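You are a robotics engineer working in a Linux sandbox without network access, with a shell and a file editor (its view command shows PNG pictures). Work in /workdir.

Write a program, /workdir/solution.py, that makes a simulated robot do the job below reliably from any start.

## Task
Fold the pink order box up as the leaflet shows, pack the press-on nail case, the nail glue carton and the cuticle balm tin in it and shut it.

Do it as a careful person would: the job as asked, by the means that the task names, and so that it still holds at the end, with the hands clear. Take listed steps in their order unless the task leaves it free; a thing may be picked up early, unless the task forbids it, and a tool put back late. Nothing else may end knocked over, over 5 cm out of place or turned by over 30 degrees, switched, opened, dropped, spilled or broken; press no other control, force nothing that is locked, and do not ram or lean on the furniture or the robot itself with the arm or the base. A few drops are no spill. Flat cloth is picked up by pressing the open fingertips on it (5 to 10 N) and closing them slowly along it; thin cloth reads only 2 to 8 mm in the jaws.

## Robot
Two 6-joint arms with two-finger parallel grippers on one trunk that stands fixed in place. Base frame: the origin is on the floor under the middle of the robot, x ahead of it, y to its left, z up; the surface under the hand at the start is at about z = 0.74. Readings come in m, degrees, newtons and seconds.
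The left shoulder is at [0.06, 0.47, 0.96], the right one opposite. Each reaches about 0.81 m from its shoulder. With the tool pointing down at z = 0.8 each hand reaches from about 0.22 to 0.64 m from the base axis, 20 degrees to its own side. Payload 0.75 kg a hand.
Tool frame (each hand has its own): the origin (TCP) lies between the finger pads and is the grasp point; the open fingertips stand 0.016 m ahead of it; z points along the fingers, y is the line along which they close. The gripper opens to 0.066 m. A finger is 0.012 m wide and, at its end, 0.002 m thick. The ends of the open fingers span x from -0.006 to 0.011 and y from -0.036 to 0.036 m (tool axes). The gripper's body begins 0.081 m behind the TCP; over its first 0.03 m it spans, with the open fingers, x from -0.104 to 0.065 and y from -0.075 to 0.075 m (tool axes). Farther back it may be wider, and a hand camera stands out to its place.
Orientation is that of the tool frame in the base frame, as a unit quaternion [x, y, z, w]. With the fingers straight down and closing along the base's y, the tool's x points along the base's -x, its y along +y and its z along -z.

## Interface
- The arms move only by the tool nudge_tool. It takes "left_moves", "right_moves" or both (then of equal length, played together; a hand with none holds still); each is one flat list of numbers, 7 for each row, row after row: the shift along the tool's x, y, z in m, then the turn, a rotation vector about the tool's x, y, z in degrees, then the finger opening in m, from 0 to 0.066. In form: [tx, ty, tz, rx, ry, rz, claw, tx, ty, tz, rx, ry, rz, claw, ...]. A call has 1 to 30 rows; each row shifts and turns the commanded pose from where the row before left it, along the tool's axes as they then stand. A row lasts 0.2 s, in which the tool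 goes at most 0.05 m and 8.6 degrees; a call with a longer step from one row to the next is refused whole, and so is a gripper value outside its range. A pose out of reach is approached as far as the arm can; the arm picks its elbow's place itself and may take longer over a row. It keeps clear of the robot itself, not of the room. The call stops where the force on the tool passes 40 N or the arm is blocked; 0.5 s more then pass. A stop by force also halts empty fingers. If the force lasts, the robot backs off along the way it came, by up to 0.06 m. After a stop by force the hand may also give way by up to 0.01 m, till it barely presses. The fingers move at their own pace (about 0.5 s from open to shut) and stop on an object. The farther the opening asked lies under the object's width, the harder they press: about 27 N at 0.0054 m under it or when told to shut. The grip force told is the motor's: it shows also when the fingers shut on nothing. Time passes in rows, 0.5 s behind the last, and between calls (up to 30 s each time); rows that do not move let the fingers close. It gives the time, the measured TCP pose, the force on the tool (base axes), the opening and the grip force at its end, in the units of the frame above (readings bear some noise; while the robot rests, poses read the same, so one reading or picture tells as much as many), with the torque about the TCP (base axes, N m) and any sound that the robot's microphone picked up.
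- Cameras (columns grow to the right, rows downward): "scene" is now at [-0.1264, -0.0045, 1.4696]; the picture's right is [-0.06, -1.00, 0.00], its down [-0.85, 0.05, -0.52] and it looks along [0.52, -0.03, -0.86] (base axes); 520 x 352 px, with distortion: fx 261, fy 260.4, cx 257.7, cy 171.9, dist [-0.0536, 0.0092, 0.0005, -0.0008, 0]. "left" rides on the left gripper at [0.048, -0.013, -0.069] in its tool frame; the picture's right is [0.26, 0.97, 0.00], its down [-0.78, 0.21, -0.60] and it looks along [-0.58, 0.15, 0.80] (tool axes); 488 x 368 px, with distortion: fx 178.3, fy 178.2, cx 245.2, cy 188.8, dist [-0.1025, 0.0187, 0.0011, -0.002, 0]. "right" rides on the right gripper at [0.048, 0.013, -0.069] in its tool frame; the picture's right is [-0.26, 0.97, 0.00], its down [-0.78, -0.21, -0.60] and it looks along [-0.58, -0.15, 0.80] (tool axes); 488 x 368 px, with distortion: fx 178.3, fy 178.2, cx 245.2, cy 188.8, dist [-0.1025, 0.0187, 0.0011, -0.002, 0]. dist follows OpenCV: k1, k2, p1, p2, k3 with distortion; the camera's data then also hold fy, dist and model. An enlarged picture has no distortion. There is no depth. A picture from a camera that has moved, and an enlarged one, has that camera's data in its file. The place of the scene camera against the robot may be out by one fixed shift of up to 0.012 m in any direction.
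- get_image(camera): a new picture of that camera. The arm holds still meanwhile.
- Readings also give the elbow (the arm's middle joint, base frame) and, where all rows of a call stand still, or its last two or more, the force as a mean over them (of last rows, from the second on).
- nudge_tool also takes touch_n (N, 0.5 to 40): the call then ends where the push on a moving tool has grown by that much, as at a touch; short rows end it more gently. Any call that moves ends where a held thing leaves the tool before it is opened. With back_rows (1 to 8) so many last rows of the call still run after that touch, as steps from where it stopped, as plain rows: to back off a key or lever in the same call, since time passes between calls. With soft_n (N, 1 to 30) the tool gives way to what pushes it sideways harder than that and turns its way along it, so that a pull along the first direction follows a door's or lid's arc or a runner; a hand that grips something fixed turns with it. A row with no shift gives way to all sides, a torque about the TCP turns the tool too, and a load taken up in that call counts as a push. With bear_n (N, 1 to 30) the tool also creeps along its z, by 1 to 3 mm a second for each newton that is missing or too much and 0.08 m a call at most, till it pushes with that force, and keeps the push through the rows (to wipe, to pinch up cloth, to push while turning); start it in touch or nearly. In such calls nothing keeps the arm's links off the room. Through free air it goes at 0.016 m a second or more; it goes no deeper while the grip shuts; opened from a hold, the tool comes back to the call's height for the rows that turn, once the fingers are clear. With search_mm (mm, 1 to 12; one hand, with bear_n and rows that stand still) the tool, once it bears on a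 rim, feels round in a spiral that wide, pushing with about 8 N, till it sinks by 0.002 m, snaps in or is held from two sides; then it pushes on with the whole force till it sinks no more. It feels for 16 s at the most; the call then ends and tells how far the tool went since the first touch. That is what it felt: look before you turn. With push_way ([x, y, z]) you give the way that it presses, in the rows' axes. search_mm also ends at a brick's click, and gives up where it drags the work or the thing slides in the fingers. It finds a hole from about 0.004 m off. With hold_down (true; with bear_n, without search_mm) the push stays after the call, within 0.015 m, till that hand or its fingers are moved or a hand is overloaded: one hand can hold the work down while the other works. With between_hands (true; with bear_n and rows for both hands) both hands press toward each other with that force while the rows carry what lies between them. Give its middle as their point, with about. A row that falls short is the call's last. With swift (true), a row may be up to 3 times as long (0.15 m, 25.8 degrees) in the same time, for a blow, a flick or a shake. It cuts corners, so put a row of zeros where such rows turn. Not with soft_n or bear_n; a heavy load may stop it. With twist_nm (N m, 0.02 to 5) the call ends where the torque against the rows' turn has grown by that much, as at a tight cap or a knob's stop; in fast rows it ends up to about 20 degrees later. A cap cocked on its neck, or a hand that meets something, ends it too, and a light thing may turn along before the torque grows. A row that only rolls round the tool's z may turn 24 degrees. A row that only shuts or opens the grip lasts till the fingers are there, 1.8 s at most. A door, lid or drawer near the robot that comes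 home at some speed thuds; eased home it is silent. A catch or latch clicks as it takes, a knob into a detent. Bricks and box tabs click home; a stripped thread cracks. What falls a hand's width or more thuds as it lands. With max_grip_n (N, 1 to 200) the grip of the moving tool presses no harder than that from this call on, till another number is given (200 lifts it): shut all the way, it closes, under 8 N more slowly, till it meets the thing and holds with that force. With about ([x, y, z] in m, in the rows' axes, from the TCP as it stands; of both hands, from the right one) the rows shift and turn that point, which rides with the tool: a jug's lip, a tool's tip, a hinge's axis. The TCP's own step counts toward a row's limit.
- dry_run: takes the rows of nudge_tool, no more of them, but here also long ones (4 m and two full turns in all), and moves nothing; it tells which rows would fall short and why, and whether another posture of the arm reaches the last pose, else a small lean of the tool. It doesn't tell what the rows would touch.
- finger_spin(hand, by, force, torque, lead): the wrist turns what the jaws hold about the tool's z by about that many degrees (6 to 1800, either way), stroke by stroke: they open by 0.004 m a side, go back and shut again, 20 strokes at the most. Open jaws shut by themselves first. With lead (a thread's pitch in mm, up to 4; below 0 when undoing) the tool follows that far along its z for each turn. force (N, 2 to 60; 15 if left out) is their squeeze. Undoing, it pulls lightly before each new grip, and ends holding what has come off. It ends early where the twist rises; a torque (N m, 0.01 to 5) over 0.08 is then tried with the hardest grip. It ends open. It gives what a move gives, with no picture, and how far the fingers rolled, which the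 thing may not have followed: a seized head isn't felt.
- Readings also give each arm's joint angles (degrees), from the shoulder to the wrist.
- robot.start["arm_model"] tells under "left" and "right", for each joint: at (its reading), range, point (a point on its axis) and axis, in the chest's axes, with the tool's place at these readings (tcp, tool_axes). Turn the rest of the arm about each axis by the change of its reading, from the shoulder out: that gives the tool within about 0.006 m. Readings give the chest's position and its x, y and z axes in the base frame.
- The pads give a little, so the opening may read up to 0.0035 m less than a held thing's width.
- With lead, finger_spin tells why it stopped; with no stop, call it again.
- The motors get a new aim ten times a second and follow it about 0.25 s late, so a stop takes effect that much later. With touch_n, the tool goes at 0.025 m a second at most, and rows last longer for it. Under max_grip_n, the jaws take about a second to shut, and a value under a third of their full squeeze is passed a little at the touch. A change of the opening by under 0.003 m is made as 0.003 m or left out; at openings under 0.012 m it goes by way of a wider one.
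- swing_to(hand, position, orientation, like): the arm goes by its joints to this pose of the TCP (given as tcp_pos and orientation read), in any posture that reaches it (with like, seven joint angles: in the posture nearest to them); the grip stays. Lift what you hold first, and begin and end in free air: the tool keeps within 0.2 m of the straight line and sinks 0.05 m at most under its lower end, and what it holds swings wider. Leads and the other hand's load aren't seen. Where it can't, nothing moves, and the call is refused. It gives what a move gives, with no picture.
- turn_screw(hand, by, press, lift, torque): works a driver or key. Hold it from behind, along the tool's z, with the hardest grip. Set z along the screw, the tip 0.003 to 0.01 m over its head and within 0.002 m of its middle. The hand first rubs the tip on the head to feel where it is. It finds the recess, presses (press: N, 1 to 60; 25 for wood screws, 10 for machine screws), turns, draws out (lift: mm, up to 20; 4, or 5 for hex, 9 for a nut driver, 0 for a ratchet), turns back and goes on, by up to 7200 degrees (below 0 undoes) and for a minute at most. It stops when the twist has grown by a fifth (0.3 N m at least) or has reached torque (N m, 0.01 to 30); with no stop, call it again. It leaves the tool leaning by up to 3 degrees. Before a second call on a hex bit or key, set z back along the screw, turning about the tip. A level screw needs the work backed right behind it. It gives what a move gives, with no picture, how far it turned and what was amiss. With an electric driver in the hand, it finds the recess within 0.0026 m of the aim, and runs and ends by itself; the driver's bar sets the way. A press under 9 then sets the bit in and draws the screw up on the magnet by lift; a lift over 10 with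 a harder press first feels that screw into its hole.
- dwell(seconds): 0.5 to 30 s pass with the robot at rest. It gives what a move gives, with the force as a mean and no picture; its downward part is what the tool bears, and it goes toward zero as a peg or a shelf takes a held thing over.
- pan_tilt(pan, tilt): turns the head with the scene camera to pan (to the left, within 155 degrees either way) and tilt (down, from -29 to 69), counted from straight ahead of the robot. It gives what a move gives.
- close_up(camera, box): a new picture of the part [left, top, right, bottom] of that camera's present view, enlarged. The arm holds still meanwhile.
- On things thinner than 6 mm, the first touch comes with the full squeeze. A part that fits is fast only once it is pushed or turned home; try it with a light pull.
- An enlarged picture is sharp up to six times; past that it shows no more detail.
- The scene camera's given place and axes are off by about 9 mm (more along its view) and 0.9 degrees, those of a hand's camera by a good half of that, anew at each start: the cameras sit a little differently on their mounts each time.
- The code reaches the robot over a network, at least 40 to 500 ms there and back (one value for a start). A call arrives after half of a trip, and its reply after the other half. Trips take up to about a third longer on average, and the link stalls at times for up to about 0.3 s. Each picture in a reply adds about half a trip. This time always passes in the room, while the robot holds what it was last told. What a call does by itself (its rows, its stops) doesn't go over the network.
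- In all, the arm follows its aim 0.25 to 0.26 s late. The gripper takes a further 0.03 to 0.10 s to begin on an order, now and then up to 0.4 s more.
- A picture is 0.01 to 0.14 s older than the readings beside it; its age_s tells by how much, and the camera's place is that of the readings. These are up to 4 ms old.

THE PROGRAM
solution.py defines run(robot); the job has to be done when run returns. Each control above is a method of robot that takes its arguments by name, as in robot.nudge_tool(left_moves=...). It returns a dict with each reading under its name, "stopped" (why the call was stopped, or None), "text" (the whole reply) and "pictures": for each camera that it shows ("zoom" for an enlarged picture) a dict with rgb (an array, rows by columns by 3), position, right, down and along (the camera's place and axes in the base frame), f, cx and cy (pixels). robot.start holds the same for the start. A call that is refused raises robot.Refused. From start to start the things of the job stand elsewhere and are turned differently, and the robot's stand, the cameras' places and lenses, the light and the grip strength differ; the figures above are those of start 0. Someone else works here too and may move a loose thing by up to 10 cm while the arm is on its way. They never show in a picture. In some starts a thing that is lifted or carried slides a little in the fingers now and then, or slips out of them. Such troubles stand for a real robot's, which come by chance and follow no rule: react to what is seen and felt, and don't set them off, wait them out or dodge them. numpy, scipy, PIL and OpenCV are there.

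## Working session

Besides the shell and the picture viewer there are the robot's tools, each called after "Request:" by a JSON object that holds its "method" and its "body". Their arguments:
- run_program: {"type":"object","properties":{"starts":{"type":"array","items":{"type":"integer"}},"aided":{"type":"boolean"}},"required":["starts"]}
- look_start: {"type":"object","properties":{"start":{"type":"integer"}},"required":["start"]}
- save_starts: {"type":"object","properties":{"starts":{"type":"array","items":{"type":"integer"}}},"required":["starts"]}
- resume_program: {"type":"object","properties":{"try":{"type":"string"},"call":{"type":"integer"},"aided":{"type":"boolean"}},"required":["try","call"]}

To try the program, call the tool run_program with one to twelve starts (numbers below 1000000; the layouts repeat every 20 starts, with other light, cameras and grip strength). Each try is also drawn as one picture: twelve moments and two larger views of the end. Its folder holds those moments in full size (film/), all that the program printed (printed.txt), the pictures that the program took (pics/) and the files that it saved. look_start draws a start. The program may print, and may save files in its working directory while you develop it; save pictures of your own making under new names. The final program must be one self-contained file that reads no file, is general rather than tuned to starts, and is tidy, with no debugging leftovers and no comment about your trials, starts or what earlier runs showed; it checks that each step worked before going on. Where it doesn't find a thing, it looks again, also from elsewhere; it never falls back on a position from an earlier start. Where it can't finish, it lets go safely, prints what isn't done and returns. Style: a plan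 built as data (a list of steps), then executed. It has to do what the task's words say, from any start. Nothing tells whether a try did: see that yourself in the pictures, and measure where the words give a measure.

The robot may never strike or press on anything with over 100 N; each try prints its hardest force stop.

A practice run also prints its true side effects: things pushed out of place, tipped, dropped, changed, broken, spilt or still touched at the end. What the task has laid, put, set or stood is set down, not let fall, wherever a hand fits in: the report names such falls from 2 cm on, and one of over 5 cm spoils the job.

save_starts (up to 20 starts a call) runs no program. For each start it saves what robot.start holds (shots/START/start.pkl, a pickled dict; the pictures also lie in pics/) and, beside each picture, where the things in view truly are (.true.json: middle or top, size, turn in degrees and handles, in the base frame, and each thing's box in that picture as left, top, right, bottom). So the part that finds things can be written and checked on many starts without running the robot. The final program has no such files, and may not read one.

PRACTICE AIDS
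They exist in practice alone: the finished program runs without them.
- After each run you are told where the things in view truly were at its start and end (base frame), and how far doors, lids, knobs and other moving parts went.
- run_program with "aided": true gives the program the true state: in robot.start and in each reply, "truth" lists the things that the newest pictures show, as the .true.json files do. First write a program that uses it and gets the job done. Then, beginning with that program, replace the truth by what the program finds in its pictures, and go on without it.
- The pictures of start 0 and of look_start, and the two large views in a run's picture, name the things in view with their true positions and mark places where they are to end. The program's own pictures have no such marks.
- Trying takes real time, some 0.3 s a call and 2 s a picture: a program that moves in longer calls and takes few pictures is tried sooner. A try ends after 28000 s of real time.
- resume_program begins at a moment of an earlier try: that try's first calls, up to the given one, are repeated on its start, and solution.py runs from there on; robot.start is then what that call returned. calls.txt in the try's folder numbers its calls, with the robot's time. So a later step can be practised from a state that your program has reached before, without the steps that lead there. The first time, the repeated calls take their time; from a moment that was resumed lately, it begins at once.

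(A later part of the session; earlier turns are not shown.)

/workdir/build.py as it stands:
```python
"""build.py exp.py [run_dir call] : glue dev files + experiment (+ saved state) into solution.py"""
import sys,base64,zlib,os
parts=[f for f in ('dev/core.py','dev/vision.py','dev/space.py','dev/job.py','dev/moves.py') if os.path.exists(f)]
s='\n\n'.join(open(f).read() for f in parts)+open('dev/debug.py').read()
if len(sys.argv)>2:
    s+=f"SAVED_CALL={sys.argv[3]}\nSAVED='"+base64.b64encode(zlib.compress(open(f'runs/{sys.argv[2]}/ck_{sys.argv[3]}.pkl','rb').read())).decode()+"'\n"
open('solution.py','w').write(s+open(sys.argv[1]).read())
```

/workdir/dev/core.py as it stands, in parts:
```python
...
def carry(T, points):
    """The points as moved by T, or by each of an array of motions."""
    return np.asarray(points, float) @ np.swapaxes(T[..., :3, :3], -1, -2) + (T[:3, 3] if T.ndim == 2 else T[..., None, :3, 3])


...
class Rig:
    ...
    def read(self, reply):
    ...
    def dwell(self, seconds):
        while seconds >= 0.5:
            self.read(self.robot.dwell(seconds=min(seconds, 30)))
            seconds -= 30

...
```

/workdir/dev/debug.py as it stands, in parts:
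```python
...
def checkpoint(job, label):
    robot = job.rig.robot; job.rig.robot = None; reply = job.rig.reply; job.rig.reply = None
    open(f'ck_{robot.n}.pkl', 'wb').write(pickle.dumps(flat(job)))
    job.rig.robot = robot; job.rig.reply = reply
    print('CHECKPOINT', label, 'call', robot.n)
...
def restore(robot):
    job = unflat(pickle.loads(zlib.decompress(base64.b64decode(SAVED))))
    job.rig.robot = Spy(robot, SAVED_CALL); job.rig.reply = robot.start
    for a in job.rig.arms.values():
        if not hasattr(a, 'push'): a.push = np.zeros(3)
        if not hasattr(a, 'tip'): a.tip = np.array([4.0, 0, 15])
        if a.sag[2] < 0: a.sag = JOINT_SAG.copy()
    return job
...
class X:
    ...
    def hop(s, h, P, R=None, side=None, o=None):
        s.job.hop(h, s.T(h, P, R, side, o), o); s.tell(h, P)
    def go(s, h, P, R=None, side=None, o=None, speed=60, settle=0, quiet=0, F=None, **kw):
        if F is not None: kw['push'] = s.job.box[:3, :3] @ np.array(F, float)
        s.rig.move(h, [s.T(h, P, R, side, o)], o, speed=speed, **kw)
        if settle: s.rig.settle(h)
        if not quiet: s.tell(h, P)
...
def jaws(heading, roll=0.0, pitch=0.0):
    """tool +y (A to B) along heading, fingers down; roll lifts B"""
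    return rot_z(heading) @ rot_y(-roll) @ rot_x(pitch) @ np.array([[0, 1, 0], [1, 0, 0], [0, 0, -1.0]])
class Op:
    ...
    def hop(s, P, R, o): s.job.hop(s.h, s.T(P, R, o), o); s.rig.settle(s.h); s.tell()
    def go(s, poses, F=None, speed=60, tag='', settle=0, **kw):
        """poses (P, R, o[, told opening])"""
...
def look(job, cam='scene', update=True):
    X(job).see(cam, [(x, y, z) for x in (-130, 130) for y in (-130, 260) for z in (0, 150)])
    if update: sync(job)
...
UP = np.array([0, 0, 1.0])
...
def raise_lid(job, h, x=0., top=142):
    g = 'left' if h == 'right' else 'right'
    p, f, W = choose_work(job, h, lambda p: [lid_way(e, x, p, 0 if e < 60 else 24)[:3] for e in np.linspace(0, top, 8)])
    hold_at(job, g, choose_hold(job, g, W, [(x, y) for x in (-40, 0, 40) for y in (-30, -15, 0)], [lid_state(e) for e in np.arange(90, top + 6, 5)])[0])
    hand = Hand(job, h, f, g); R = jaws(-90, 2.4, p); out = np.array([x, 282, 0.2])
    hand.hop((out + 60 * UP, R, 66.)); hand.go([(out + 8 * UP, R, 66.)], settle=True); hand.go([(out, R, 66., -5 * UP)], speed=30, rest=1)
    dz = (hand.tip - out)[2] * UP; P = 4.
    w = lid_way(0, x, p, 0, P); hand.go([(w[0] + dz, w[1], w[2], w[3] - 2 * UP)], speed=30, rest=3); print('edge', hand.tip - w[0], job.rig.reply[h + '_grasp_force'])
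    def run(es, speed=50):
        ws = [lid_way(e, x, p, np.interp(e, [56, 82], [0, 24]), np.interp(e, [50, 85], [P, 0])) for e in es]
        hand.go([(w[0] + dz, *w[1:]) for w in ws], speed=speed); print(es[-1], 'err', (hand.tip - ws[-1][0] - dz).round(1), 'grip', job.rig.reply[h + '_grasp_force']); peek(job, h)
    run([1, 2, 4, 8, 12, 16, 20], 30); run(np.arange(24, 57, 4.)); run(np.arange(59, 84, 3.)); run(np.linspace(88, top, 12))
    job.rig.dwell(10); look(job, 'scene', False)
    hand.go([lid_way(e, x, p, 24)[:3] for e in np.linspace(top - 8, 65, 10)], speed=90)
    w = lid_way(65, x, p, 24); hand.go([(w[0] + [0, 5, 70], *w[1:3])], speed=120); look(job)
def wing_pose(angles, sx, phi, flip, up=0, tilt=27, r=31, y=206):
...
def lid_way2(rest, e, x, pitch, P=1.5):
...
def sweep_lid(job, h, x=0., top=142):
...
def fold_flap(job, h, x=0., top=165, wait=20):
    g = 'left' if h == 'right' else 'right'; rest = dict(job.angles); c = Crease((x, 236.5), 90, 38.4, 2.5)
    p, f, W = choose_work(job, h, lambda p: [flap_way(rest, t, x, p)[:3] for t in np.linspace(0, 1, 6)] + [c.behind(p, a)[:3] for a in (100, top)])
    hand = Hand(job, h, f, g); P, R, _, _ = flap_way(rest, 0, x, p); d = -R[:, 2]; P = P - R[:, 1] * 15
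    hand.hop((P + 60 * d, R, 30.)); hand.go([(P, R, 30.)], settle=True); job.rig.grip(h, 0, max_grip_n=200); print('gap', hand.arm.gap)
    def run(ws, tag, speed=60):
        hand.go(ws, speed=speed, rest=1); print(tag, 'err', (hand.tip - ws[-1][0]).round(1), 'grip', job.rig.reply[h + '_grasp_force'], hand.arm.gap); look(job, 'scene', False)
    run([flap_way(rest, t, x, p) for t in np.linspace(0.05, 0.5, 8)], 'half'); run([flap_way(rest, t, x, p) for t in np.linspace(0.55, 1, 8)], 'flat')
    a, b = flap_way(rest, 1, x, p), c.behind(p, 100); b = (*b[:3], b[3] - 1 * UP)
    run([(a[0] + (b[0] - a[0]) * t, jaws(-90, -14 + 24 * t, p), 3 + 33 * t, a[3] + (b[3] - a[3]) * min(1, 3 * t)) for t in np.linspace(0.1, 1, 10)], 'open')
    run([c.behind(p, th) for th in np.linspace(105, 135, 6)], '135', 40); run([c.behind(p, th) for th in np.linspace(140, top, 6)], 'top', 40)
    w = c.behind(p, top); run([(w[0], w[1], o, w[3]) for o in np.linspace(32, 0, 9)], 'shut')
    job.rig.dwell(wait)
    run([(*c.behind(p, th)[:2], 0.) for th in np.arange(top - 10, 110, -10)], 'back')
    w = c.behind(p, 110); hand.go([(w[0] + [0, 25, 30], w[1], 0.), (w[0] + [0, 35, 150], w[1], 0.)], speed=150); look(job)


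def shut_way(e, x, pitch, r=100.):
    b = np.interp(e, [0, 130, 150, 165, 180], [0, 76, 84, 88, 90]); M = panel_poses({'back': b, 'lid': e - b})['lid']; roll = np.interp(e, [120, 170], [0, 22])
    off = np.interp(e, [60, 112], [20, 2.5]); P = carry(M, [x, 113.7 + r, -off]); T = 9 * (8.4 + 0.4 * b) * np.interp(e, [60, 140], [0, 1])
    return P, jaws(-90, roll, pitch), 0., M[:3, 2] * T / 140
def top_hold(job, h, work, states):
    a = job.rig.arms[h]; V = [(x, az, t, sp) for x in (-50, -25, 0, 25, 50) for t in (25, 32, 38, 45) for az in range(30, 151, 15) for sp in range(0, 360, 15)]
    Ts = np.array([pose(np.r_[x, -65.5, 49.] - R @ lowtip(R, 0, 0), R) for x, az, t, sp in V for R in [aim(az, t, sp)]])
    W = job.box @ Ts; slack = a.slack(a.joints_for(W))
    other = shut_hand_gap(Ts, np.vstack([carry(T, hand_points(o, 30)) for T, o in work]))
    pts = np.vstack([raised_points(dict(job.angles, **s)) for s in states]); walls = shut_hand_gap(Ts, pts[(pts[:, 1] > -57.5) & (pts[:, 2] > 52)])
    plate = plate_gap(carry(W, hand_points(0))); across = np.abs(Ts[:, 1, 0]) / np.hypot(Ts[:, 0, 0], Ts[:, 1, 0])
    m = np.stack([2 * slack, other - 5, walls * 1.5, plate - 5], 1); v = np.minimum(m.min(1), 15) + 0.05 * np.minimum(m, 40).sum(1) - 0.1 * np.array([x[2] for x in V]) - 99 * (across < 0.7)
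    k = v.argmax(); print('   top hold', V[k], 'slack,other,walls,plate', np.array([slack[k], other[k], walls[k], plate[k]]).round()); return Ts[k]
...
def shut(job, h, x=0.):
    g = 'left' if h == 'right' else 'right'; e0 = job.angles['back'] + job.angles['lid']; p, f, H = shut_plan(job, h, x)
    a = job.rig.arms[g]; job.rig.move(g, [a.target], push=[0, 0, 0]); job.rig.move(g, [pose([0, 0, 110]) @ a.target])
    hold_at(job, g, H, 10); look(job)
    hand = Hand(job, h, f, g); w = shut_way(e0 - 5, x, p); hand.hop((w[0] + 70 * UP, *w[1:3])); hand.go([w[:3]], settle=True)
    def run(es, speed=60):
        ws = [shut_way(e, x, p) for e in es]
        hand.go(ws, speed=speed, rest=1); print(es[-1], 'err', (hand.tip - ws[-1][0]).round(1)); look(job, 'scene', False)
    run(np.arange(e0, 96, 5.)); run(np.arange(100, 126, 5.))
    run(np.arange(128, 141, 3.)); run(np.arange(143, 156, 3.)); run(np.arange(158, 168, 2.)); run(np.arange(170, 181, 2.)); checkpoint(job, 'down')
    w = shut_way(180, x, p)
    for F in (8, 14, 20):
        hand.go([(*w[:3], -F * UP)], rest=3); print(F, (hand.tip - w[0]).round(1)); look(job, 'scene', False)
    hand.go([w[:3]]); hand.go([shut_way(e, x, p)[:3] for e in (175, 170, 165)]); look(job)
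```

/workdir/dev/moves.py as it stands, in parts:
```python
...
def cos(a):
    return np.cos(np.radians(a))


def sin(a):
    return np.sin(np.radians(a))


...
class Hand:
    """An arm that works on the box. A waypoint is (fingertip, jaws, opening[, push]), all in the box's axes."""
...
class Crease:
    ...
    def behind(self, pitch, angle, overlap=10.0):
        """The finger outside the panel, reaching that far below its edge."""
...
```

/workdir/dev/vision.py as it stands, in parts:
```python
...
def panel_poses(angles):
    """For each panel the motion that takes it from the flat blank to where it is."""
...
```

Request:
{"method": "resume_program", "body": {"try": "055_start5", "call": 563, "aided": true}}

```text
start 5: the program ran to its end; ended at 1367 s after 37 calls; force stops 0; side effects: order box front is still touched; order box roll is still touched; order box lid is still touched; picture: runs/057_start5/film.png
truly, at the start (base frame, m): pink order box middle [0.327, -0.139, 0.741], turned -146.0 degrees; press-on nail case middle [0.509, -0.004, 0.756], turned -132.0 degrees; pink order box inside top [0.328, -0.14, 0.743], turned -146.0 degrees; nail glue carton middle [0.45, 0.05, 0.756], turned -132.0 degrees; cuticle balm tin middle [0.394, 0.1, 0.756], turned -132.0 degrees; pink order box left front ear middle [0.362, -0.003, 0.741], turned to -0.0 degrees (shut 90.0, open 0.0); order board middle [0.45, 0.05, 0.744], turned -132.0 degrees; pink order box back wall middle [0.378, -0.214, 0.741], turned to -0.0 degrees (shut 90.0, open 0.0); pink order box right side middle [0.24, -0.198, 0.741], turned to -0.0 degrees (shut 90.0, open 0.0); pink order box front wall middle [0.276, -0.064, 0.741], turned to -0.0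 degrees (shut 90.0, open 0.0); pink order box inner wall middle [0.246, -0.02, 0.741], turned to 0.0 degrees (shut 90.0, open 0.0); pink order box left side middle [0.414, -0.08, 0.741], turned to -0.0 degrees (shut 90.0, open 0.0); pink order box wall top middle [0.261, -0.042, 0.741], turned to -0.0 degrees (shut 90.0, open 0.0); pink order box right back ear middle [0.29, -0.272, 0.741], turned to 0.0 degrees (shut 90.0, open 0.0); pink order box right front ear middle [0.188, -0.121, 0.741], turned to -0.0 degrees (shut 90.0, open 0.0); pink order box left back ear middle [0.464, -0.154, 0.741], turned to 0.0 degrees (shut 90.0, open 0.0)
truly, at the end (base frame, m): pink order box middle [0.321, -0.109, 0.741], turned -158.0 degrees; press-on nail case middle [0.509, -0.004, 0.756], turned -132.0 degrees; pink order box inside top [0.322, -0.111, 0.743], turned -158.0 degrees; nail glue carton middle [0.45, 0.05, 0.756], turned -132.0 degrees; cuticle balm tin middle [0.394, 0.1, 0.756], turned -132.0 degrees; pink order box wall top middle [0.297, -0.051, 0.789], turned to 81.6 degrees (shut 90.0, open 0.0); pink order box lid flap middle [0.302, -0.063, 0.793], turned to 103.4 degrees (shut 90.0, open 0.0); pink order box front wall middle [0.296, -0.048, 0.765], turned to 90.4 degrees (shut 90.0, open 0.0); pink order box inner wall middle [0.299, -0.054, 0.766], turned to 97.4 degrees (shut 90.0, open 0.0); pink order box lid middle [0.325, -0.118, 0.8], turned to 82.5 degrees (shut 90.0, open 0.0); pink order box right lid wing middle [0.251, -0.141, 0.784], turned to 88.6 degrees (shut 90.0, open 0.0); pink order box right side middle [0.246, -0.14, 0.765], turned to 90.3 degrees (shut 90.0, open 0.0); pink order box left side middle [0.397, -0.078, 0.765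], turned to 89.6 degrees (shut 90.0, open 0.0); pink order box back wall middle [0.347, -0.172, 0.765], turned to 86.3 degrees (shut 90.0, open 0.0); pink order box right back ear middle [0.295, -0.189, 0.765], turned to 89.6 degrees (shut 90.0, open 0.0); pink order box left back ear middle [0.396, -0.147, 0.765], turned to 89.4 degrees (shut 90.0, open 0.0)
truly, parts that move: pink order box left front ear turns from 90 (shut) to 0 (open) degrees: -0 at the start, -0 to -0 on the way, -0 at the end; pink order box back wall turns from 90 (shut) to 0 (open) degrees: -0 at the start, -0 to 90.5 on the way, 86.3 at the end; pink order box right side turns from 90 (shut) to 0 (open) degrees: -0 at the start, -0 to 90.3 on the way, 90.3 at the end; pink order box front wall turns from 90 (shut) to 0 (open) degrees: -0 at the start, -0 to 90.5 on the way, 90.4 at the end; pink order box inner wall turns from 90 (shut) to 0 (open) degrees: 0 at the start, 0 to 97.5 on the way, 97.4 at the end; pink order box left side turns from 90 (shut) to 0 (open) degrees: -0 at the start, -0 to 89.6 on the way, 89.6 at the end; pink order box wall top turns from 90 (shut) to 0 (open) degrees: -0 at the start, -0 to 81.6 on the way, 81.6 at the end; pink order box right back ear turns from 90 (shut) to 0 (open) degrees: 0 at the start, 0 to 89.9 on the way, 89.6 at the end
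   work (0, 0) [28. 68.]
   top hold (0, 75, 45, 315) slack,other,walls,plate [ 4. 12.  4. 42.]
  hold err [ 0.1 -1.6 -1.5] rot [-0.2  0.   0.3] F [-0. -3. 13.] gap 0.0
   SEE 573 scene box [0.321, -0.109, 0.741] -158.0 tilt 0; wall top 81.6; front wall 90.3; inner wall 97.5; lid flap 103.7; right front ear 89.8; left side 88.8; lid 14.6; right side 90.3; left lid wing 87.1; right lid wing 88.6; left back ear 90.2
   moved [-0.3  0.4] -0.1 now [ 315.1 -108.4 -158. ]
92.5 err [ 4.2 -8.7 -4.1]
   SEE 581 scene box [0.321, -0.109, 0.742] -158.0 tilt 0; lid 27.8; back wall 67.4
125.0 err [ 9.1 -9.1 -6.1]
   SEE 583 scene lid 35.4; back wall 90.4
140.0 err [ 7.9 -8.3 -4.6]
   SEE 585 scene lid 51.7
155.0 err [ 7.2 -6.9 -4.4]
   SEE 587 scene lid 66.9
166.0 err [ 6.7 -5.8 -5.4]
   SEE 589 scene lid 78.2
180.0 err [ 7.1 -3.8 -5.2]
   SEE 591 scene box [0.321, -0.109, 0.741] -158.0 tilt 0; lid 91.4; left lid wing 87.7
CHECKPOINT down call 591
8 [ 7.9 -3.4 -8.7]
   SEE 593 scene left side 89.6; lid 93.3
14 [ 7.9 -3.4 -9.1]
   SEE 595 scene 
20 [ 7.8 -3.2 -9.1]
   SEE 597 scene lid flap 104.6
   SEE 600 scene lid flap 103.4; lid 82.5; back wall 86.3
   moved [0.1 0.3] 0.1 now [ 315.1 -108.7 -157.9]
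```

```bash
cd /workdir
cat > e.py <<'EOF'
def run(robot):
    job=restore(robot); h='right'; x=0.; p=0; hand=Hand(job,h,0,'left'); w=shut_way(180,x,p)
    hand.go([(*w[:3], -10 * UP)], rest=3)
    job.rig.dwell(120); look(job,'scene',False)
    hand.go([w[:3]])
    for es in ((175,170),(165,160,155),(150,140,130),(120,110,100,90,80,70)):
        hand.go([shut_way(e, x, p)[:3] for e in es],rest=2); look(job,'scene',False)
EOF
python3 build.py e.py 057_start5 591; ls start0/pics; ls v | head -30
```

```text
000_left.json
000_left.png
000_right.json
000_right.png
000_scene.json
000_scene.png
M.pkl
a.png
all0.png
all1.png
b.png
```

Request:
{"method": "resume_program", "body": {"try": "057_start5", "call": 591, "aided": true}}

```text
start 5: the program ran to its end; ended at 1494 s after 15 calls; force stops 0; side effects: order box front is still touched; order box roll is still touched; picture: runs/058_start5/film.png
truly, at the start (base frame, m): pink order box middle [0.327, -0.139, 0.741], turned -146.0 degrees; press-on nail case middle [0.509, -0.004, 0.756], turned -132.0 degrees; pink order box inside top [0.328, -0.14, 0.743], turned -146.0 degrees; nail glue carton middle [0.45, 0.05, 0.756], turned -132.0 degrees; cuticle balm tin middle [0.394, 0.1, 0.756], turned -132.0 degrees; pink order box left front ear middle [0.362, -0.003, 0.741], turned to -0.0 degrees (shut 90.0, open 0.0); order board middle [0.45, 0.05, 0.744], turned -132.0 degrees; pink order box back wall middle [0.378, -0.214, 0.741], turned to -0.0 degrees (shut 90.0, open 0.0); pink order box right side middle [0.24, -0.198, 0.741], turned to -0.0 degrees (shut 90.0, open 0.0); pink order box front wall middle [0.276, -0.064, 0.741], turned to -0.0 degrees (shut 90.0, open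 0.0); pink order box inner wall middle [0.246, -0.02, 0.741], turned to 0.0 degrees (shut 90.0, open 0.0); pink order box left side middle [0.414, -0.08, 0.741], turned to -0.0 degrees (shut 90.0, open 0.0); pink order box wall top middle [0.261, -0.042, 0.741], turned to -0.0 degrees (shut 90.0, open 0.0); pink order box right back ear middle [0.29, -0.272, 0.741], turned to 0.0 degrees (shut 90.0, open 0.0); pink order box right front ear middle [0.188, -0.121, 0.741], turned to -0.0 degrees (shut 90.0, open 0.0); pink order box left back ear middle [0.464, -0.154, 0.741], turned to 0.0 degrees (shut 90.0, open 0.0)
truly, at the end (base frame, m): pink order box middle [0.321, -0.11, 0.742], turned -158.0 degrees; press-on nail case middle [0.509, -0.004, 0.756], turned -132.0 degrees; pink order box inside top [0.322, -0.111, 0.743], turned -158.0 degrees; nail glue carton middle [0.45, 0.05, 0.756], turned -132.0 degrees; cuticle balm tin middle [0.394, 0.1, 0.756], turned -132.0 degrees; pink order box wall top middle [0.297, -0.051, 0.789], turned to 81.6 degrees (shut 90.0, open 0.0); pink order box front wall middle [0.296, -0.048, 0.765], turned to 89.5 degrees (shut 90.0, open 0.0); pink order box inner wall middle [0.298, -0.055, 0.766], turned to 97.4 degrees (shut 90.0, open 0.0); pink order box lid middle [0.349, -0.179, 0.837], turned to 57.1 degrees (shut 90.0, open 0.0); pink order box lid flap middle [0.335, -0.145, 0.884], turned to 103.4 degrees (shut 90.0, open 0.0); pink order box left side middle [0.397, -0.079, 0.765], turned to 89.6 degrees (shut 90.0, open 0.0); pink order box right side middle [0.246, -0.141, 0.765], turned to 90.3 degrees (shut 90.0, open 0.0); pink order box left lid wing middle [0.415, -0.133, 0.834], turned to 87.8 degrees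 (shut 90.0, open 0.0); pink order box right lid wing middle [0.271, -0.192, 0.834], turned to 88.6 degrees (shut 90.0, open 0.0); pink order box back wall middle [0.352, -0.185, 0.76], turned to 52.6 degrees (shut 90.0, open 0.0); pink order box left back ear middle [0.396, -0.148, 0.765], turned to 88.2 degrees (shut 90.0, open 0.0)
truly, parts that move: pink order box left front ear turns from 90 (shut) to 0 (open) degrees: -0 at the start, -0 to -0 on the way, -0 at the end; pink order box back wall turns from 90 (shut) to 0 (open) degrees: -0 at the start, -0 to 90.5 on the way, 52.6 at the end; pink order box right side turns from 90 (shut) to 0 (open) degrees: -0 at the start, -0 to 90.3 on the way, 90.3 at the end; pink order box front wall turns from 90 (shut) to 0 (open) degrees: -0 at the start, -0 to 90.5 on the way, 89.5 at the end; pink order box inner wall turns from 90 (shut) to 0 (open) degrees: 0 at the start, 0 to 97.5 on the way, 97.4 at the end; pink order box left side turns from 90 (shut) to 0 (open) degrees: -0 at the start, -0 to 89.6 on the way, 89.6 at the end; pink order box wall top turns from 90 (shut) to 0 (open) degrees: -0 at the start, -0 to 81.6 on the way, 81.6 at the end; pink order box right back ear turns from 90 (shut) to 0 (open) degrees: 0 at the start, 0 to 90 on the way, 90 at the end
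   SEE 597 scene box [0.321, -0.11, 0.741] -158.0 tilt 0; wall top 81.6; front wall 89.5; inner wall 97.4; lid flap 104.8; lid 93.3; right front ear 89.6; right lid wing 88.6; right side 90.3; left lid wing 87.8; left side 89.6; back wall 90.5
   SEE 600 scene lid flap 103.4; lid 86.9; back wall 87.2
   SEE 602 scene box [0.321, -0.11, 0.742] -158.0 tilt 0; lid 73.9; back wall 84.9
   SEE 604 scene lid 59.2; back wall 76.3
   SEE 606 scene lid 57.1; back wall 52.6
```

```bash
cd /workdir
python3 - <<'EOF'
s=open('dev/debug.py').read()
s=s.replace("[0, 130, 150, 165, 180], [0, 76, 84, 88, 90]","[0, 130, 150, 163, 180], [0, 70, 77, 81, 89]").replace("M[:3, 2] * T / 140","M[:3, 2] * T / 280")
s=s.replace("    hand.go([w[:3]]); hand.go([shut_way(e, x, p)[:3] for e in (175, 170, 165)]); look(job)\n","    hand.go([w[:3]]); hand.go([shut_way(e, x, p)[:3] for e in (175, 170, 165, 160)], rest=2); look(job)\n")
open('dev/debug.py','w').write(s)
EOF
cat > e.py <<'EOF'
def run(robot):
    job=restore(robot)
    fold_flap(job,'right',top=143)
    checkpoint(job,'flap')
    sweep_lid(job,'right',top=108)
    checkpoint(job,'raised')
    shut(job,'right')
EOF
python3 build.py e.py 054_start5 527
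```

```text
(no output)
```

Request:
{"method": "resume_program", "body": {"try": "054_start5", "call": 527, "aided": true}}

```text
start 5: the program ran to its end; ended at 1362 s after 72 calls; force stops 0; side effects: order box front is still touched; order box roll is still touched; picture: runs/059_start5/film.png
truly, at the start (base frame, m): pink order box middle [0.327, -0.139, 0.741], turned -146.0 degrees; press-on nail case middle [0.509, -0.004, 0.756], turned -132.0 degrees; pink order box inside top [0.328, -0.14, 0.743], turned -146.0 degrees; nail glue carton middle [0.45, 0.05, 0.756], turned -132.0 degrees; cuticle balm tin middle [0.394, 0.1, 0.756], turned -132.0 degrees; pink order box left front ear middle [0.362, -0.003, 0.741], turned to -0.0 degrees (shut 90.0, open 0.0); order board middle [0.45, 0.05, 0.744], turned -132.0 degrees; pink order box back wall middle [0.378, -0.214, 0.741], turned to -0.0 degrees (shut 90.0, open 0.0); pink order box right side middle [0.24, -0.198, 0.741], turned to -0.0 degrees (shut 90.0, open 0.0); pink order box front wall middle [0.276, -0.064, 0.741], turned to -0.0 degrees (shut 90.0, open 0.0); pink order box inner wall middle [0.246, -0.02, 0.741], turned to 0.0 degrees (shut 90.0, open 0.0); pink order box left side middle [0.414, -0.08, 0.741], turned to -0.0 degrees (shut 90.0, open 0.0); pink order box wall top middle [0.261, -0.042, 0.741], turned to -0.0 degrees (shut 90.0, open 0.0); pink order box right back ear middle [0.29, -0.272, 0.741], turned to 0.0 degrees (shut 90.0, open 0.0); pink order box right front ear middle [0.188, -0.121, 0.741], turned to -0.0 degrees (shut 90.0, open 0.0); pink order box left back ear middle [0.464, -0.154, 0.741], turned to 0.0 degrees (shut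 90.0, open 0.0)
truly, at the end (base frame, m): pink order box middle [0.321, -0.11, 0.741], turned -157.0 degrees; press-on nail case middle [0.509, -0.004, 0.756], turned -132.0 degrees; pink order box inside top [0.322, -0.111, 0.743], turned -157.0 degrees; cuticle balm tin middle [0.394, 0.1, 0.756], turned -132.0 degrees; pink order box wall top middle [0.297, -0.052, 0.789], turned to 81.6 degrees (shut 90.0, open 0.0); pink order box front wall middle [0.296, -0.048, 0.765], turned to 90.5 degrees (shut 90.0, open 0.0); pink order box inner wall middle [0.299, -0.055, 0.766], turned to 97.4 degrees (shut 90.0, open 0.0); pink order box left side middle [0.397, -0.078, 0.765], turned to 88.8 degrees (shut 90.0, open 0.0); pink order box right side middle [0.246, -0.141, 0.765], turned to 90.3 degrees (shut 90.0, open 0.0); pink order box left back ear middle [0.397, -0.147, 0.765], turned to 90.1 degrees (shut 90.0, open 0.0); pink order box right back ear middle [0.295, -0.189, 0.765], turned to 89.9 degrees (shut 90.0, open 0.0); pink order box back wall middle [0.356, -0.192, 0.748], turned to 16.5 degrees (shut 90.0, open 0.0); order board middle [0.45, 0.05, 0.744], turned -132.0 degrees; pink order box lid middle [0.386, -0.265, 0.78], turned to 7.1 degrees (shut 90.0, open 0.0); pink order box left lid wing middle [0.456, -0.231, 0.797], turned to 88.8 degrees (shut 90.0, open 0.0); pink order box right lid wing middle [0.313, -0.291, 0.797], turned to 88.6 degrees (shut 90.0, open 0.0)
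truly, parts that move: pink order box left front ear turns from 90 (shut) to 0 (open) degrees: -0 at the start, -0 to -0 on the way, -0 at the end; pink order box back wall turns from 90 (shut) to 0 (open) degrees: -0 at the start, -0 to 64.4 on the way, 16.5 at the end; pink order box right side turns from 90 (shut) to 0 (open) degrees: -0 at the start, -0 to 90.3 on the way, 90.3 at the end; pink order box front wall turns from 90 (shut) to 0 (open) degrees: -0 at the start, -0 to 90.5 on the way, 90.5 at the end; pink order box inner wall turns from 90 (shut) to 0 (open) degrees: 0 at the start, 0 to 97.5 on the way, 97.4 at the end; pink order box left side turns from 90 (shut) to 0 (open) degrees: -0 at the start, -0 to 88.8 on the way, 88.8 at the end; pink order box wall top turns from 90 (shut) to 0 (open) degrees: -0 at the start, -0 to 81.6 on the way, 81.6 at the end; pink order box right back ear turns from 90 (shut) to 0 (open) degrees: 0 at the start, 0 to 89.9 on the way, 89.9 at the end
   work (0, 0) [ 27. 146.]
gap 1.8
half err [ 0.7 -3.4  0.5] grip 28.8 2.1
   SEE 535 scene box [0.321, -0.109, 0.741] -157.0 tilt 0; lid flap 45.2; inner wall 97.5; front wall 89.4; wall top 81.6; left side 88.8; right front ear 89.6; left back ear 90.2; right side 90.3; lid 26.9; right back ear 89.9; back wall 10.5
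flat err [-0.1  0.2 -0.5] grip 29.2 1.8
   SEE 537 scene lid flap 103.2; lid 0.5; left lid wing 88.9; right lid wing 88.6
open err [ 0.  -3.  -1.1] grip 1.7 36.8
   SEE 539 scene lid flap 110.7; lid 1.2
135 err [ 1.7  0.1 -2.4] grip 1.2 36.8
   SEE 541 scene lid flap 141.0; lid 0.0
top err [ 1.4  0.4 -2.6] grip 0.7 36.8
   SEE 543 scene lid flap 148.6
shut err [ 2.4 -6.7 -2.8] grip 20.1 0.0
   SEE 545 scene lid flap 85.9; lid 4.7
back err [-0.2 -0.6 -0.7] grip 20.4 0.0
   SEE 548 scene lid flap 69.8
   SEE 550 scene lid flap 68.6; lid 6.6; back wall 5.1
   moved [-0.4  0.1] 0.2 now [ 314.8 -108.4 -157.7]
CHECKPOINT flap call 550
   work (0, 0) [ 33. 115.]
37.7 err [-0.2 -4.4 -2. ] grip 0.1
   SEE 557 right lid 16.2
82.0 err [ 0.7 -4.9 -1.8] grip 0.1
   SEE 559 right lid flap 69.2; lid 29.0; back wall 48.2
108.0 err [ 0.6 -3.  -1.2] grip 0.7
   SEE 561 right lid 36.1; back wall 63.9
   SEE 563 scene back wall 64.4
   SEE 566 scene lid flap 70.1; lid 13.6; back wall 25.2
   moved [-0.1 -0.2] 0.1 now [ 314.8 -108.1 -157.6]
CHECKPOINT raised call 566
   work (0, 0) [28. 68.]
   top hold (-25, 60, 38, 135) slack,other,walls,plate [19. 14.  4. 54.]
  hold err [ 0.9 -1.8 -0.8] rot [-0.2 -0.2 -0.3] F [-1. -1. 15.] gap 0.0
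   SEE 576 scene front wall 90.5
   moved [-0.1  0.7] -0.1 now [ 315.2 -108.8 -157.7]
93.8 err [-0.3 -3.  -2. ]
   SEE 580 scene lid 7.1; back wall 16.5
125.0 err [ 2.3 -3.7 -3.4]
   SEE 582 scene 
140.0 err [ 1.  -3.4 -3.2]
   SEE 584 scene 
155.0 err [ 1.  -2.  -2.8]
   SEE 586 scene 
166.0 err [ 0.7 -0.9 -3.2]
   SEE 588 scene 
180.0 err [ 0.1 -0.6 -3.6]
   SEE 590 scene 
CHECKPOINT down call 590
8 [-0.2 -0.9 -7.2]
   SEE 592 scene box [0.321, -0.11, 0.741] -157.0 tilt 0
14 [  1.9   2.1 -13.6]
   SEE 594 scene 
20 [  4.9   4.7 -21.2]
   SEE 596 scene 
   SEE 599 scene 
   moved [0.1 0.2] -0.0 now [ 315.1 -109.  -157.7]
```

```bash
cd /workdir
python3 - <<'EOF'
s=open('dev/debug.py').read()
s=s.replace("""    w = c.behind(p, top); run([(w[0], w[1], o, w[3]) for o in np.linspace(32, 0, 9)], 'shut')\n""","")
s=s.replace("run([(*c.behind(p, th)[:2], 0.) for th in np.arange(top - 10, 110, -10)], 'back')","run([c.behind(p, th)[:3] for th in np.arange(top - 10, 90, -10)], 'back')")
s=s.replace("w = c.behind(p, 110); hand.go([(w[0] + [0, 25, 30], w[1], 0.), (w[0] + [0, 35, 150], w[1], 0.)], speed=150)","w = c.behind(p, 90); hand.go([(w[0] + [0, 8, 25], w[1], 50.), (w[0] + [0, 8, 100], w[1], 50.)], speed=100)")
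s=s.replace("    job.rig.dwell(10); look(job, 'scene', False)\n    hand.go([lid_way2(rest, e, x, p)[:3] for e in np.linspace(top - 8, 62, 10)], speed=90)\n    w = lid_way2(rest, 62, x, p); hand.go([(w[0] + [0, 5, 70]","    job.rig.dwell(30); look(job, 'scene', False)\n    hand.go([lid_way2(rest, e, x, p)[:3] for e in np.linspace(top - 8, 45, 10)], speed=90)\n    w = lid_way2(rest, 45, x, p); hand.go([(w[0] + [0, 25, 0], *w[1:3]), (w[0] + [0, 25, 90]")
i=s.index('def shut_way'); j=s.index('def top_hold')
s=s[:i]+'''def shut_way(e, x, pitch, overlap=23.):
    b = np.interp(e, [0, 110, 130, 150, 163, 180], [0, 65, 72, 77, 81, 89]); M = panel_poses({'back': b, 'lid': e - b})['lid']; roll = np.interp(e, [40, 90, 130, 170], [36, 10, 10, 22])
    lean = min(roll - 22, 90 - e); P = carry(M, [x, 238., -1.5]) - overlap * np.array([0, sin(lean), cos(lean)]) + [0, 1.5, 0]; T = 9 * (8.4 + 0.4 * b) * np.interp(e, [45, 120], [0, 1])
    return P, jaws(-90, roll, pitch), 0., M[:3, 2] * T / 280
'''+s[j:]
s=s.replace("w = shut_way(e0 - 5, x, p); hand.hop((w[0] + 70 * UP, *w[1:3])); hand.go([w[:3]], settle=True)","w = shut_way(e0, x, p); hand.hop((w[0] + [0, 30, 70], *w[1:3])); hand.go([(w[0] + [0, 20, 0], *w[1:3])], settle=True)")
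open('dev/debug.py','w').write(s)
EOF
cat > e.py <<'EOF'
def run(robot):
    job=restore(robot)
    fold_flap(job,'right',top=146)
    checkpoint(job,'flap')
    if job.angles['flap']<80: return
    sweep_lid(job,'right',top=118)
    checkpoint(job,'raised')
    shut(job,'right')
EOF
python3 build.py e.py 054_start5 527
```

```text
(no output)
```

Request:
{"method": "resume_program", "body": {"try": "054_start5", "call": 527, "aided": true}}

```text
start 5: the program crashed; ended at 1376 s after 64 calls; force stops 1, the hardest at 41 N; side effects: order box front is still touched; order box roll is still touched; order box lid is still touched; picture: runs/060_start5/film.png
truly, at the start (base frame, m): pink order box middle [0.327, -0.139, 0.741], turned -146.0 degrees; press-on nail case middle [0.509, -0.004, 0.756], turned -132.0 degrees; pink order box inside top [0.328, -0.14, 0.743], turned -146.0 degrees; nail glue carton middle [0.45, 0.05, 0.756], turned -132.0 degrees; cuticle balm tin middle [0.394, 0.1, 0.756], turned -132.0 degrees; pink order box left front ear middle [0.362, -0.003, 0.741], turned to -0.0 degrees (shut 90.0, open 0.0); order board middle [0.45, 0.05, 0.744], turned -132.0 degrees; pink order box back wall middle [0.378, -0.214, 0.741], turned to -0.0 degrees (shut 90.0, open 0.0); pink order box right side middle [0.24, -0.198, 0.741], turned to -0.0 degrees (shut 90.0, open 0.0); pink order box front wall middle [0.276, -0.064, 0.741], turned to -0.0 degrees (shut 90.0, open 0.0); pink order box inner wall middle [0.246, -0.02, 0.741], turned to 0.0 degrees (shut 90.0, open 0.0); pink order box left side middle [0.414, -0.08, 0.741], turned to -0.0 degrees (shut 90.0, open 0.0); pink order box wall top middle [0.261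, -0.042, 0.741], turned to -0.0 degrees (shut 90.0, open 0.0); pink order box right back ear middle [0.29, -0.272, 0.741], turned to 0.0 degrees (shut 90.0, open 0.0); pink order box right front ear middle [0.188, -0.121, 0.741], turned to -0.0 degrees (shut 90.0, open 0.0); pink order box left back ear middle [0.464, -0.154, 0.741], turned to 0.0 degrees (shut 90.0, open 0.0)
truly, at the end (base frame, m): pink order box middle [0.324, -0.106, 0.741], turned -160.0 degrees; press-on nail case middle [0.509, -0.004, 0.756], turned -132.0 degrees; pink order box inside top [0.325, -0.107, 0.743], turned -160.0 degrees; nail glue carton middle [0.45, 0.05, 0.756], turned -132.0 degrees; cuticle balm tin middle [0.394, 0.1, 0.756], turned -132.0 degrees; pink order box lid middle [0.327, -0.113, 0.809], turned to 70.6 degrees (shut 90.0, open 0.0); pink order box lid flap middle [0.305, -0.052, 0.811], turned to 86.5 degrees (shut 90.0, open 0.0); pink order box wall top middle [0.303, -0.047, 0.789], turned to 88.2 degrees (shut 90.0, open 0.0); pink order box front wall middle [0.301, -0.043, 0.765], turned to 90.5 degrees (shut 90.0, open 0.0); pink order box inner wall middle [0.304, -0.05, 0.765], turned to 90.9 degrees (shut 90.0, open 0.0); pink order box left side middle [0.401, -0.077, 0.765], turned to 89.2 degrees (shut 90.0, open 0.0); pink order box right lid wing middle [0.252, -0.132, 0.793], turned to 88.6 degrees (shut 90.0, open 0.0); pink order box back wall middle [0.348, -0.168, 0.765], turned to 90.4 degrees (shut 90.0, open 0.0); pink order box right side middle [0.248, -0.134, 0.765], turned to 90.3 degrees (shut 90.0, open 0.0); pink order box left back ear middle [0.398, -0.145, 0.765], turned to 91.2 degrees (shut 90.0, open 0.0); pink order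 box right back ear middle [0.295, -0.183, 0.765], turned to 91.8 degrees (shut 90.0, open 0.0)
truly, parts that move: pink order box left front ear turns from 90 (shut) to 0 (open) degrees: -0 at the start, -0 to -0 on the way, -0 at the end; pink order box back wall turns from 90 (shut) to 0 (open) degrees: -0 at the start, -0 to 90.6 on the way, 90.4 at the end; pink order box right side turns from 90 (shut) to 0 (open) degrees: -0 at the start, -0 to 90.3 on the way, 90.3 at the end; pink order box front wall turns from 90 (shut) to 0 (open) degrees: -0 at the start, -0 to 90.6 on the way, 90.5 at the end; pink order box inner wall turns from 90 (shut) to 0 (open) degrees: 0 at the start, 0 to 97.5 on the way, 90.9 at the end; pink order box left side turns from 90 (shut) to 0 (open) degrees: -0 at the start, -0 to 89.2 on the way, 89.2 at the end; pink order box wall top turns from 90 (shut) to 0 (open) degrees: -0 at the start, -0 to 88.2 on the way, 88.2 at the end; pink order box right back ear turns from 90 (shut) to 0 (open) degrees: 0 at the start, 0 to 91.8 on the way, 91.8 at the end

   SEE 543 scene lid flap 151.2
back err [-0.1 -0.3 -0.8] grip 0.2 36.3
   SEE 546 scene lid flap 99.3; lid 1.8
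   SEE 548 scene lid flap 93.1; lid 6.7; back wall 5.7
   moved [ 0.  -0.2] -0.1 now [ 314.3 -108.3 -158. ]
CHECKPOINT flap call 548
   work (0, 0) [ 33. 108.]
38.39999999999999 err [ 0.4 -4.3 -0.9] grip 0.6
   SEE 557 right lid 16.2
82.0 err [ 2.4 -4.4 -0.3] grip 0.2
   SEE 559 right lid 30.0; back wall 47.2
118.0 err [ 1.4 -2.8  0.6] grip 0.0
   SEE 561 right lid 38.1; back wall 70.5
   SEE 563 scene back wall 71.4
   SEE 566 scene lid flap 90.9; lid 12.8; back wall 32.3
   moved [-0.1  0. ] 0.1 now [ 314.5 -108.3 -157.9]
CHECKPOINT raised call 566
   work (0, 0) [28. 68.]
   top hold (-50, 30, 45, 255) slack,other,walls,plate [ 16.  21.   5. 129.]
  hold err [-1.4  1.3  1. ] rot [0.5 0.3 0.2] F [  4. -13.  17.] gap 0.0
   SEE 576 scene front wall 90.6
   moved [-0.3  0.6] -0.1 now [ 315.  -108.8 -158. ]
95.1 err [ 0.9 -2.2 -0.7]
   SEE 582 scene box [0.321, -0.11, 0.741] -158.0 tilt 0; lid 30.9; back wall 63.7
125.0 err [ 1.3 -1.2 -0.5]
   SEE 584 scene lid 36.8; back wall 84.6
140.0 err [ 1.  -1.3 -0.7]
   SEE 586 scene lid 46.3; back wall 90.5
155.0 err [ 1.1 -1.3 -0.5]
   SEE 588 scene lid 62.9
166.0 err [0.4 3.1 5.2]
   SEE 590 scene box [0.322, -0.11, 0.741] -158.0 tilt 0; left back ear 91.1; lid 70.6
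   # 591 ['stopped in row 4 (right hand): the force on the tool passed its limit at 41 N (the readings are from after the stop); the commanded pose is now the measured one']
Traceback (most recent call last):
  File "solution.py", line 1369, in run
    shut(job,'right')
    ~~~~^^^^^^^^^^^^^
  File "solution.py", line 1355, in shut
    run(np.arange(128, 141, 3.)); run(np.arange(143, 156, 3.)); run(np.arange(158, 168, 2.)); run(np.arange(170, 181, 2.)); checkpoint(job, 'down')
                                                                                              ~~~^^^^^^^^^^^^^^^^^^^^^^^^^
  File "solution.py", line 1353, in run
    hand.go(ws, speed=speed, rest=1); print(es[-1], 'err', (hand.tip - ws[-1][0]).round(1)); look(job, 'scene', False)
    ~~~~~~~^^^^^^^^^^^^^^^^^^^^^^^^^
  File "solution.py", line 791, in go
    raise Trouble(f"the {self.name} hand was stopped")
<run_path>.Trouble: the right hand was stopped
```

```bash
cd /workdir
python3 - <<'EOF'
s=open('dev/debug.py').read()
s=s.replace("P = carry(M, [x, 238., -1.5]) - overlap * np.array([0, sin(lean), cos(lean)])","P = carry(M, [x, 238., -1.5]) - (overlap + np.interp(e, [125, 150, 168, 178], [0, 13, 13, 0])) * np.array([0, sin(lean), cos(lean)])")
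s=s.replace("run(np.arange(128, 141, 3.)); run(np.arange(143, 156, 3.)); run(np.arange(158, 168, 2.)); run(np.arange(170, 181, 2.))","run(np.arange(128, 141, 3.)); run(np.arange(143, 156, 3.)); run(np.arange(158, 168, 2.)); assert job.rig.robot.truth['pink order box lid']['now'] > 76; run(np.arange(170, 181, 2.))")
open('dev/debug.py','w').write(s)
EOF
cat > e.py <<'EOF'
def run(robot):
    job=restore(robot)
    shut(job,'right')
EOF
python3 build.py e.py 060_start5 566
```

```text
(no output)
```

Request:
{"method": "resume_program", "body": {"try": "060_start5", "call": 566, "aided": true}}

```text
start 5: the program crashed; ended at 1374 s after 24 calls; force stops 0; side effects: order box lid is still touched; order box front is still touched; picture: runs/061_start5/film.png
truly, at the start (base frame, m): pink order box middle [0.327, -0.139, 0.741], turned -146.0 degrees; press-on nail case middle [0.509, -0.004, 0.756], turned -132.0 degrees; pink order box inside top [0.328, -0.14, 0.743], turned -146.0 degrees; nail glue carton middle [0.45, 0.05, 0.756], turned -132.0 degrees; cuticle balm tin middle [0.394, 0.1, 0.756], turned -132.0 degrees; pink order box left front ear middle [0.362, -0.003, 0.741], turned to -0.0 degrees (shut 90.0, open 0.0); order board middle [0.45, 0.05, 0.744], turned -132.0 degrees; pink order box back wall middle [0.378, -0.214, 0.741], turned to -0.0 degrees (shut 90.0, open 0.0); pink order box right side middle [0.24, -0.198, 0.741], turned to -0.0 degrees (shut 90.0, open 0.0); pink order box front wall middle [0.276, -0.064, 0.741], turned to -0.0 degrees (shut 90.0, open 0.0); pink order box inner wall middle [0.246, -0.02, 0.741], turned to 0.0 degrees (shut 90.0, open 0.0); pink order box left side middle [0.414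, -0.08, 0.741], turned to -0.0 degrees (shut 90.0, open 0.0); pink order box wall top middle [0.261, -0.042, 0.741], turned to -0.0 degrees (shut 90.0, open 0.0); pink order box right back ear middle [0.29, -0.272, 0.741], turned to 0.0 degrees (shut 90.0, open 0.0); pink order box right front ear middle [0.188, -0.121, 0.741], turned to -0.0 degrees (shut 90.0, open 0.0); pink order box left back ear middle [0.464, -0.154, 0.741], turned to 0.0 degrees (shut 90.0, open 0.0)
truly, at the end (base frame, m): pink order box middle [0.316, -0.103, 0.741], turned -163.0 degrees; press-on nail case middle [0.509, -0.004, 0.756], turned -132.0 degrees; pink order box inside top [0.316, -0.105, 0.743], turned -163.0 degrees; nail glue carton middle [0.45, 0.05, 0.756], turned -132.0 degrees; cuticle balm tin middle [0.394, 0.1, 0.756], turned -132.0 degrees; pink order box lid middle [0.318, -0.111, 0.808], turned to 70.6 degrees (shut 90.0, open 0.0); pink order box wall top middle [0.297, -0.043, 0.789], turned to 81.7 degrees (shut 90.0, open 0.0); pink order box front wall middle [0.296, -0.04, 0.765], turned to 89.5 degrees (shut 90.0, open 0.0); pink order box inner wall middle [0.298, -0.046, 0.766], turned to 97.3 degrees (shut 90.0, open 0.0); pink order box lid flap middle [0.299, -0.05, 0.81], turned to 90.5 degrees (shut 90.0, open 0.0); pink order box left side middle [0.394, -0.079, 0.765], turned to 88.8 degrees (shut 90.0, open 0.0); pink order box back wall middle [0.335, -0.167, 0.765], turned to 90.6 degrees (shut 90.0, open 0.0); pink order box right lid wing middle [0.242, -0.126, 0.793], turned to 88.6 degrees (shut 90.0, open 0.0); pink order box left back ear middle [0.388, -0.147, 0.765], turned to 90.1 degrees (shut 90.0, open 0.0); pink order box right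 back ear middle [0.282, -0.18, 0.765], turned to 90.1 degrees (shut 90.0, open 0.0); pink order box right side middle [0.238, -0.128, 0.765], turned to 90.3 degrees (shut 90.0, open 0.0)
truly, parts that move: pink order box left front ear turns from 90 (shut) to 0 (open) degrees: -0 at the start, -0 to -0 on the way, -0 at the end; pink order box back wall turns from 90 (shut) to 0 (open) degrees: -0 at the start, -0 to 90.6 on the way, 90.6 at the end; pink order box right side turns from 90 (shut) to 0 (open) degrees: -0 at the start, -0 to 90.3 on the way, 90.3 at the end; pink order box front wall turns from 90 (shut) to 0 (open) degrees: -0 at the start, -0 to 89.5 on the way, 89.5 at the end; pink order box inner wall turns from 90 (shut) to 0 (open) degrees: 0 at the start, 0 to 97.5 on the way, 97.3 at the end; pink order box left side turns from 90 (shut) to 0 (open) degrees: -0 at the start, -0 to 88.8 on the way, 88.8 at the end; pink order box wall top turns from 90 (shut) to 0 (open) degrees: -0 at the start, -0 to 81.7 on the way, 81.7 at the end; pink order box right back ear turns from 90 (shut) to 0 (open) degrees: 0 at the start, 0 to 90.1 on the way, 90.1 at the end
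   work (0, 0) [28. 68.]
   top hold (-50, 30, 45, 255) slack,other,walls,plate [ 16.  21.   5. 129.]
  hold err [ -0.6  -3.7 -12.1] rot [-0.9  0.8  0. ] F [-1.  2.  2.] gap 0.0
   SEE 576 scene box [0.322, -0.11, 0.741] -158.0 tilt 0; wall top 81.6; front wall 89.5; inner wall 97.4; lid flap 90.9; left side 88.8; right front ear 89.6; lid 12.8; left lid wing 88.8; left back ear 90.1; right lid wing 88.6
   moved [-0.9  2. ] -0.7 now [ 316.1 -109.8 -158.7]
95.1 err [ 0.6 -0.7 -1. ]
   SEE 582 scene box [0.32, -0.106, 0.742] -159.0 tilt 0; lid 30.2; back wall 61.7
125.0 err [ 2.1 -1.7 -0.4]
   SEE 584 scene box [0.316, -0.104, 0.742] -162.0 tilt 0; lid 36.3; back wall 82.0
140.0 err [ 1.  -2.1 -0.3]
   SEE 586 scene box [0.316, -0.104, 0.741] -163.0 tilt 0; lid 41.8; back wall 90.5
155.0 err [ 0.9 -1.4  0. ]
   SEE 588 scene lid 59.4
166.0 err [0.4 1.5 1.4]
   SEE 590 scene box [0.316, -0.103, 0.741] -163.0 tilt 0; lid 70.6; right back ear 90.1
Traceback (most recent call last):
  File "solution.py", line 1364, in run
    shut(job,'right')
    ~~~~^^^^^^^^^^^^^
  File "solution.py", line 1355, in shut
    run(np.arange(128, 141, 3.)); run(np.arange(143, 156, 3.)); run(np.arange(158, 168, 2.)); assert job.rig.robot.truth['pink order box lid']['now'] > 76; run(np.arange(170, 181, 2.)); checkpoint(job, 'down')
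                                                                                                     ^^^^^^^^^^^^^^^^^^^^^^^^^^^^^^^^^^^^^^^^^^^^^^^^^^^^^
AssertionError
```

```bash
cd /workdir
python3 - <<'EOF'
s=open('dev/debug.py').read()
s=s.replace("(overlap + np.interp(e, [125, 150, 168, 178], [0, 13, 13, 0]))","overlap").replace("np.r_[x, -65.5, 49.]","np.r_[x, -63., 49.]").replace("for x in (-50, -25, 0, 25, 50) for t in (25, 32, 38, 45)","for x in (-25, 0, 25) for t in (25, 32, 38, 45)")
s=s.replace("[0, 110, 130, 150, 163, 180], [0, 65, 72, 77, 81, 89]","[0, 110, 130, 150, 180], [0, 70, 82, 88, 89]")
s=s.replace("""run(np.arange(128, 141, 3.)); run(np.arange(143, 156, 3.)); run(np.arange(158, 168, 2.)); assert job.rig.robot.truth['pink order box lid']['now'] > 76; run(np.arange(170, 181, 2.))""",
"""run(np.arange(128, 141, 3.)); run(np.arange(143, 158, 3.)); checkpoint(job, 'above')
    ws = [shut_way(e, x, p) for e in (158, 160, 163, 167, 170)]
    hand.go([(w[0] + [0, d, 0], *w[1:]) for w, d in zip(ws, (5, 11, 16, 19, 19))], speed=60, rest=1); look(job, 'scene', False)
    assert job.rig.robot.truth['pink order box lid']['now'] > 76; run(np.arange(172, 181, 2.))""")
open('dev/debug.py','w').write(s)
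EOF
python3 build.py e.py 060_start5 566
```

```text
(no output)
```

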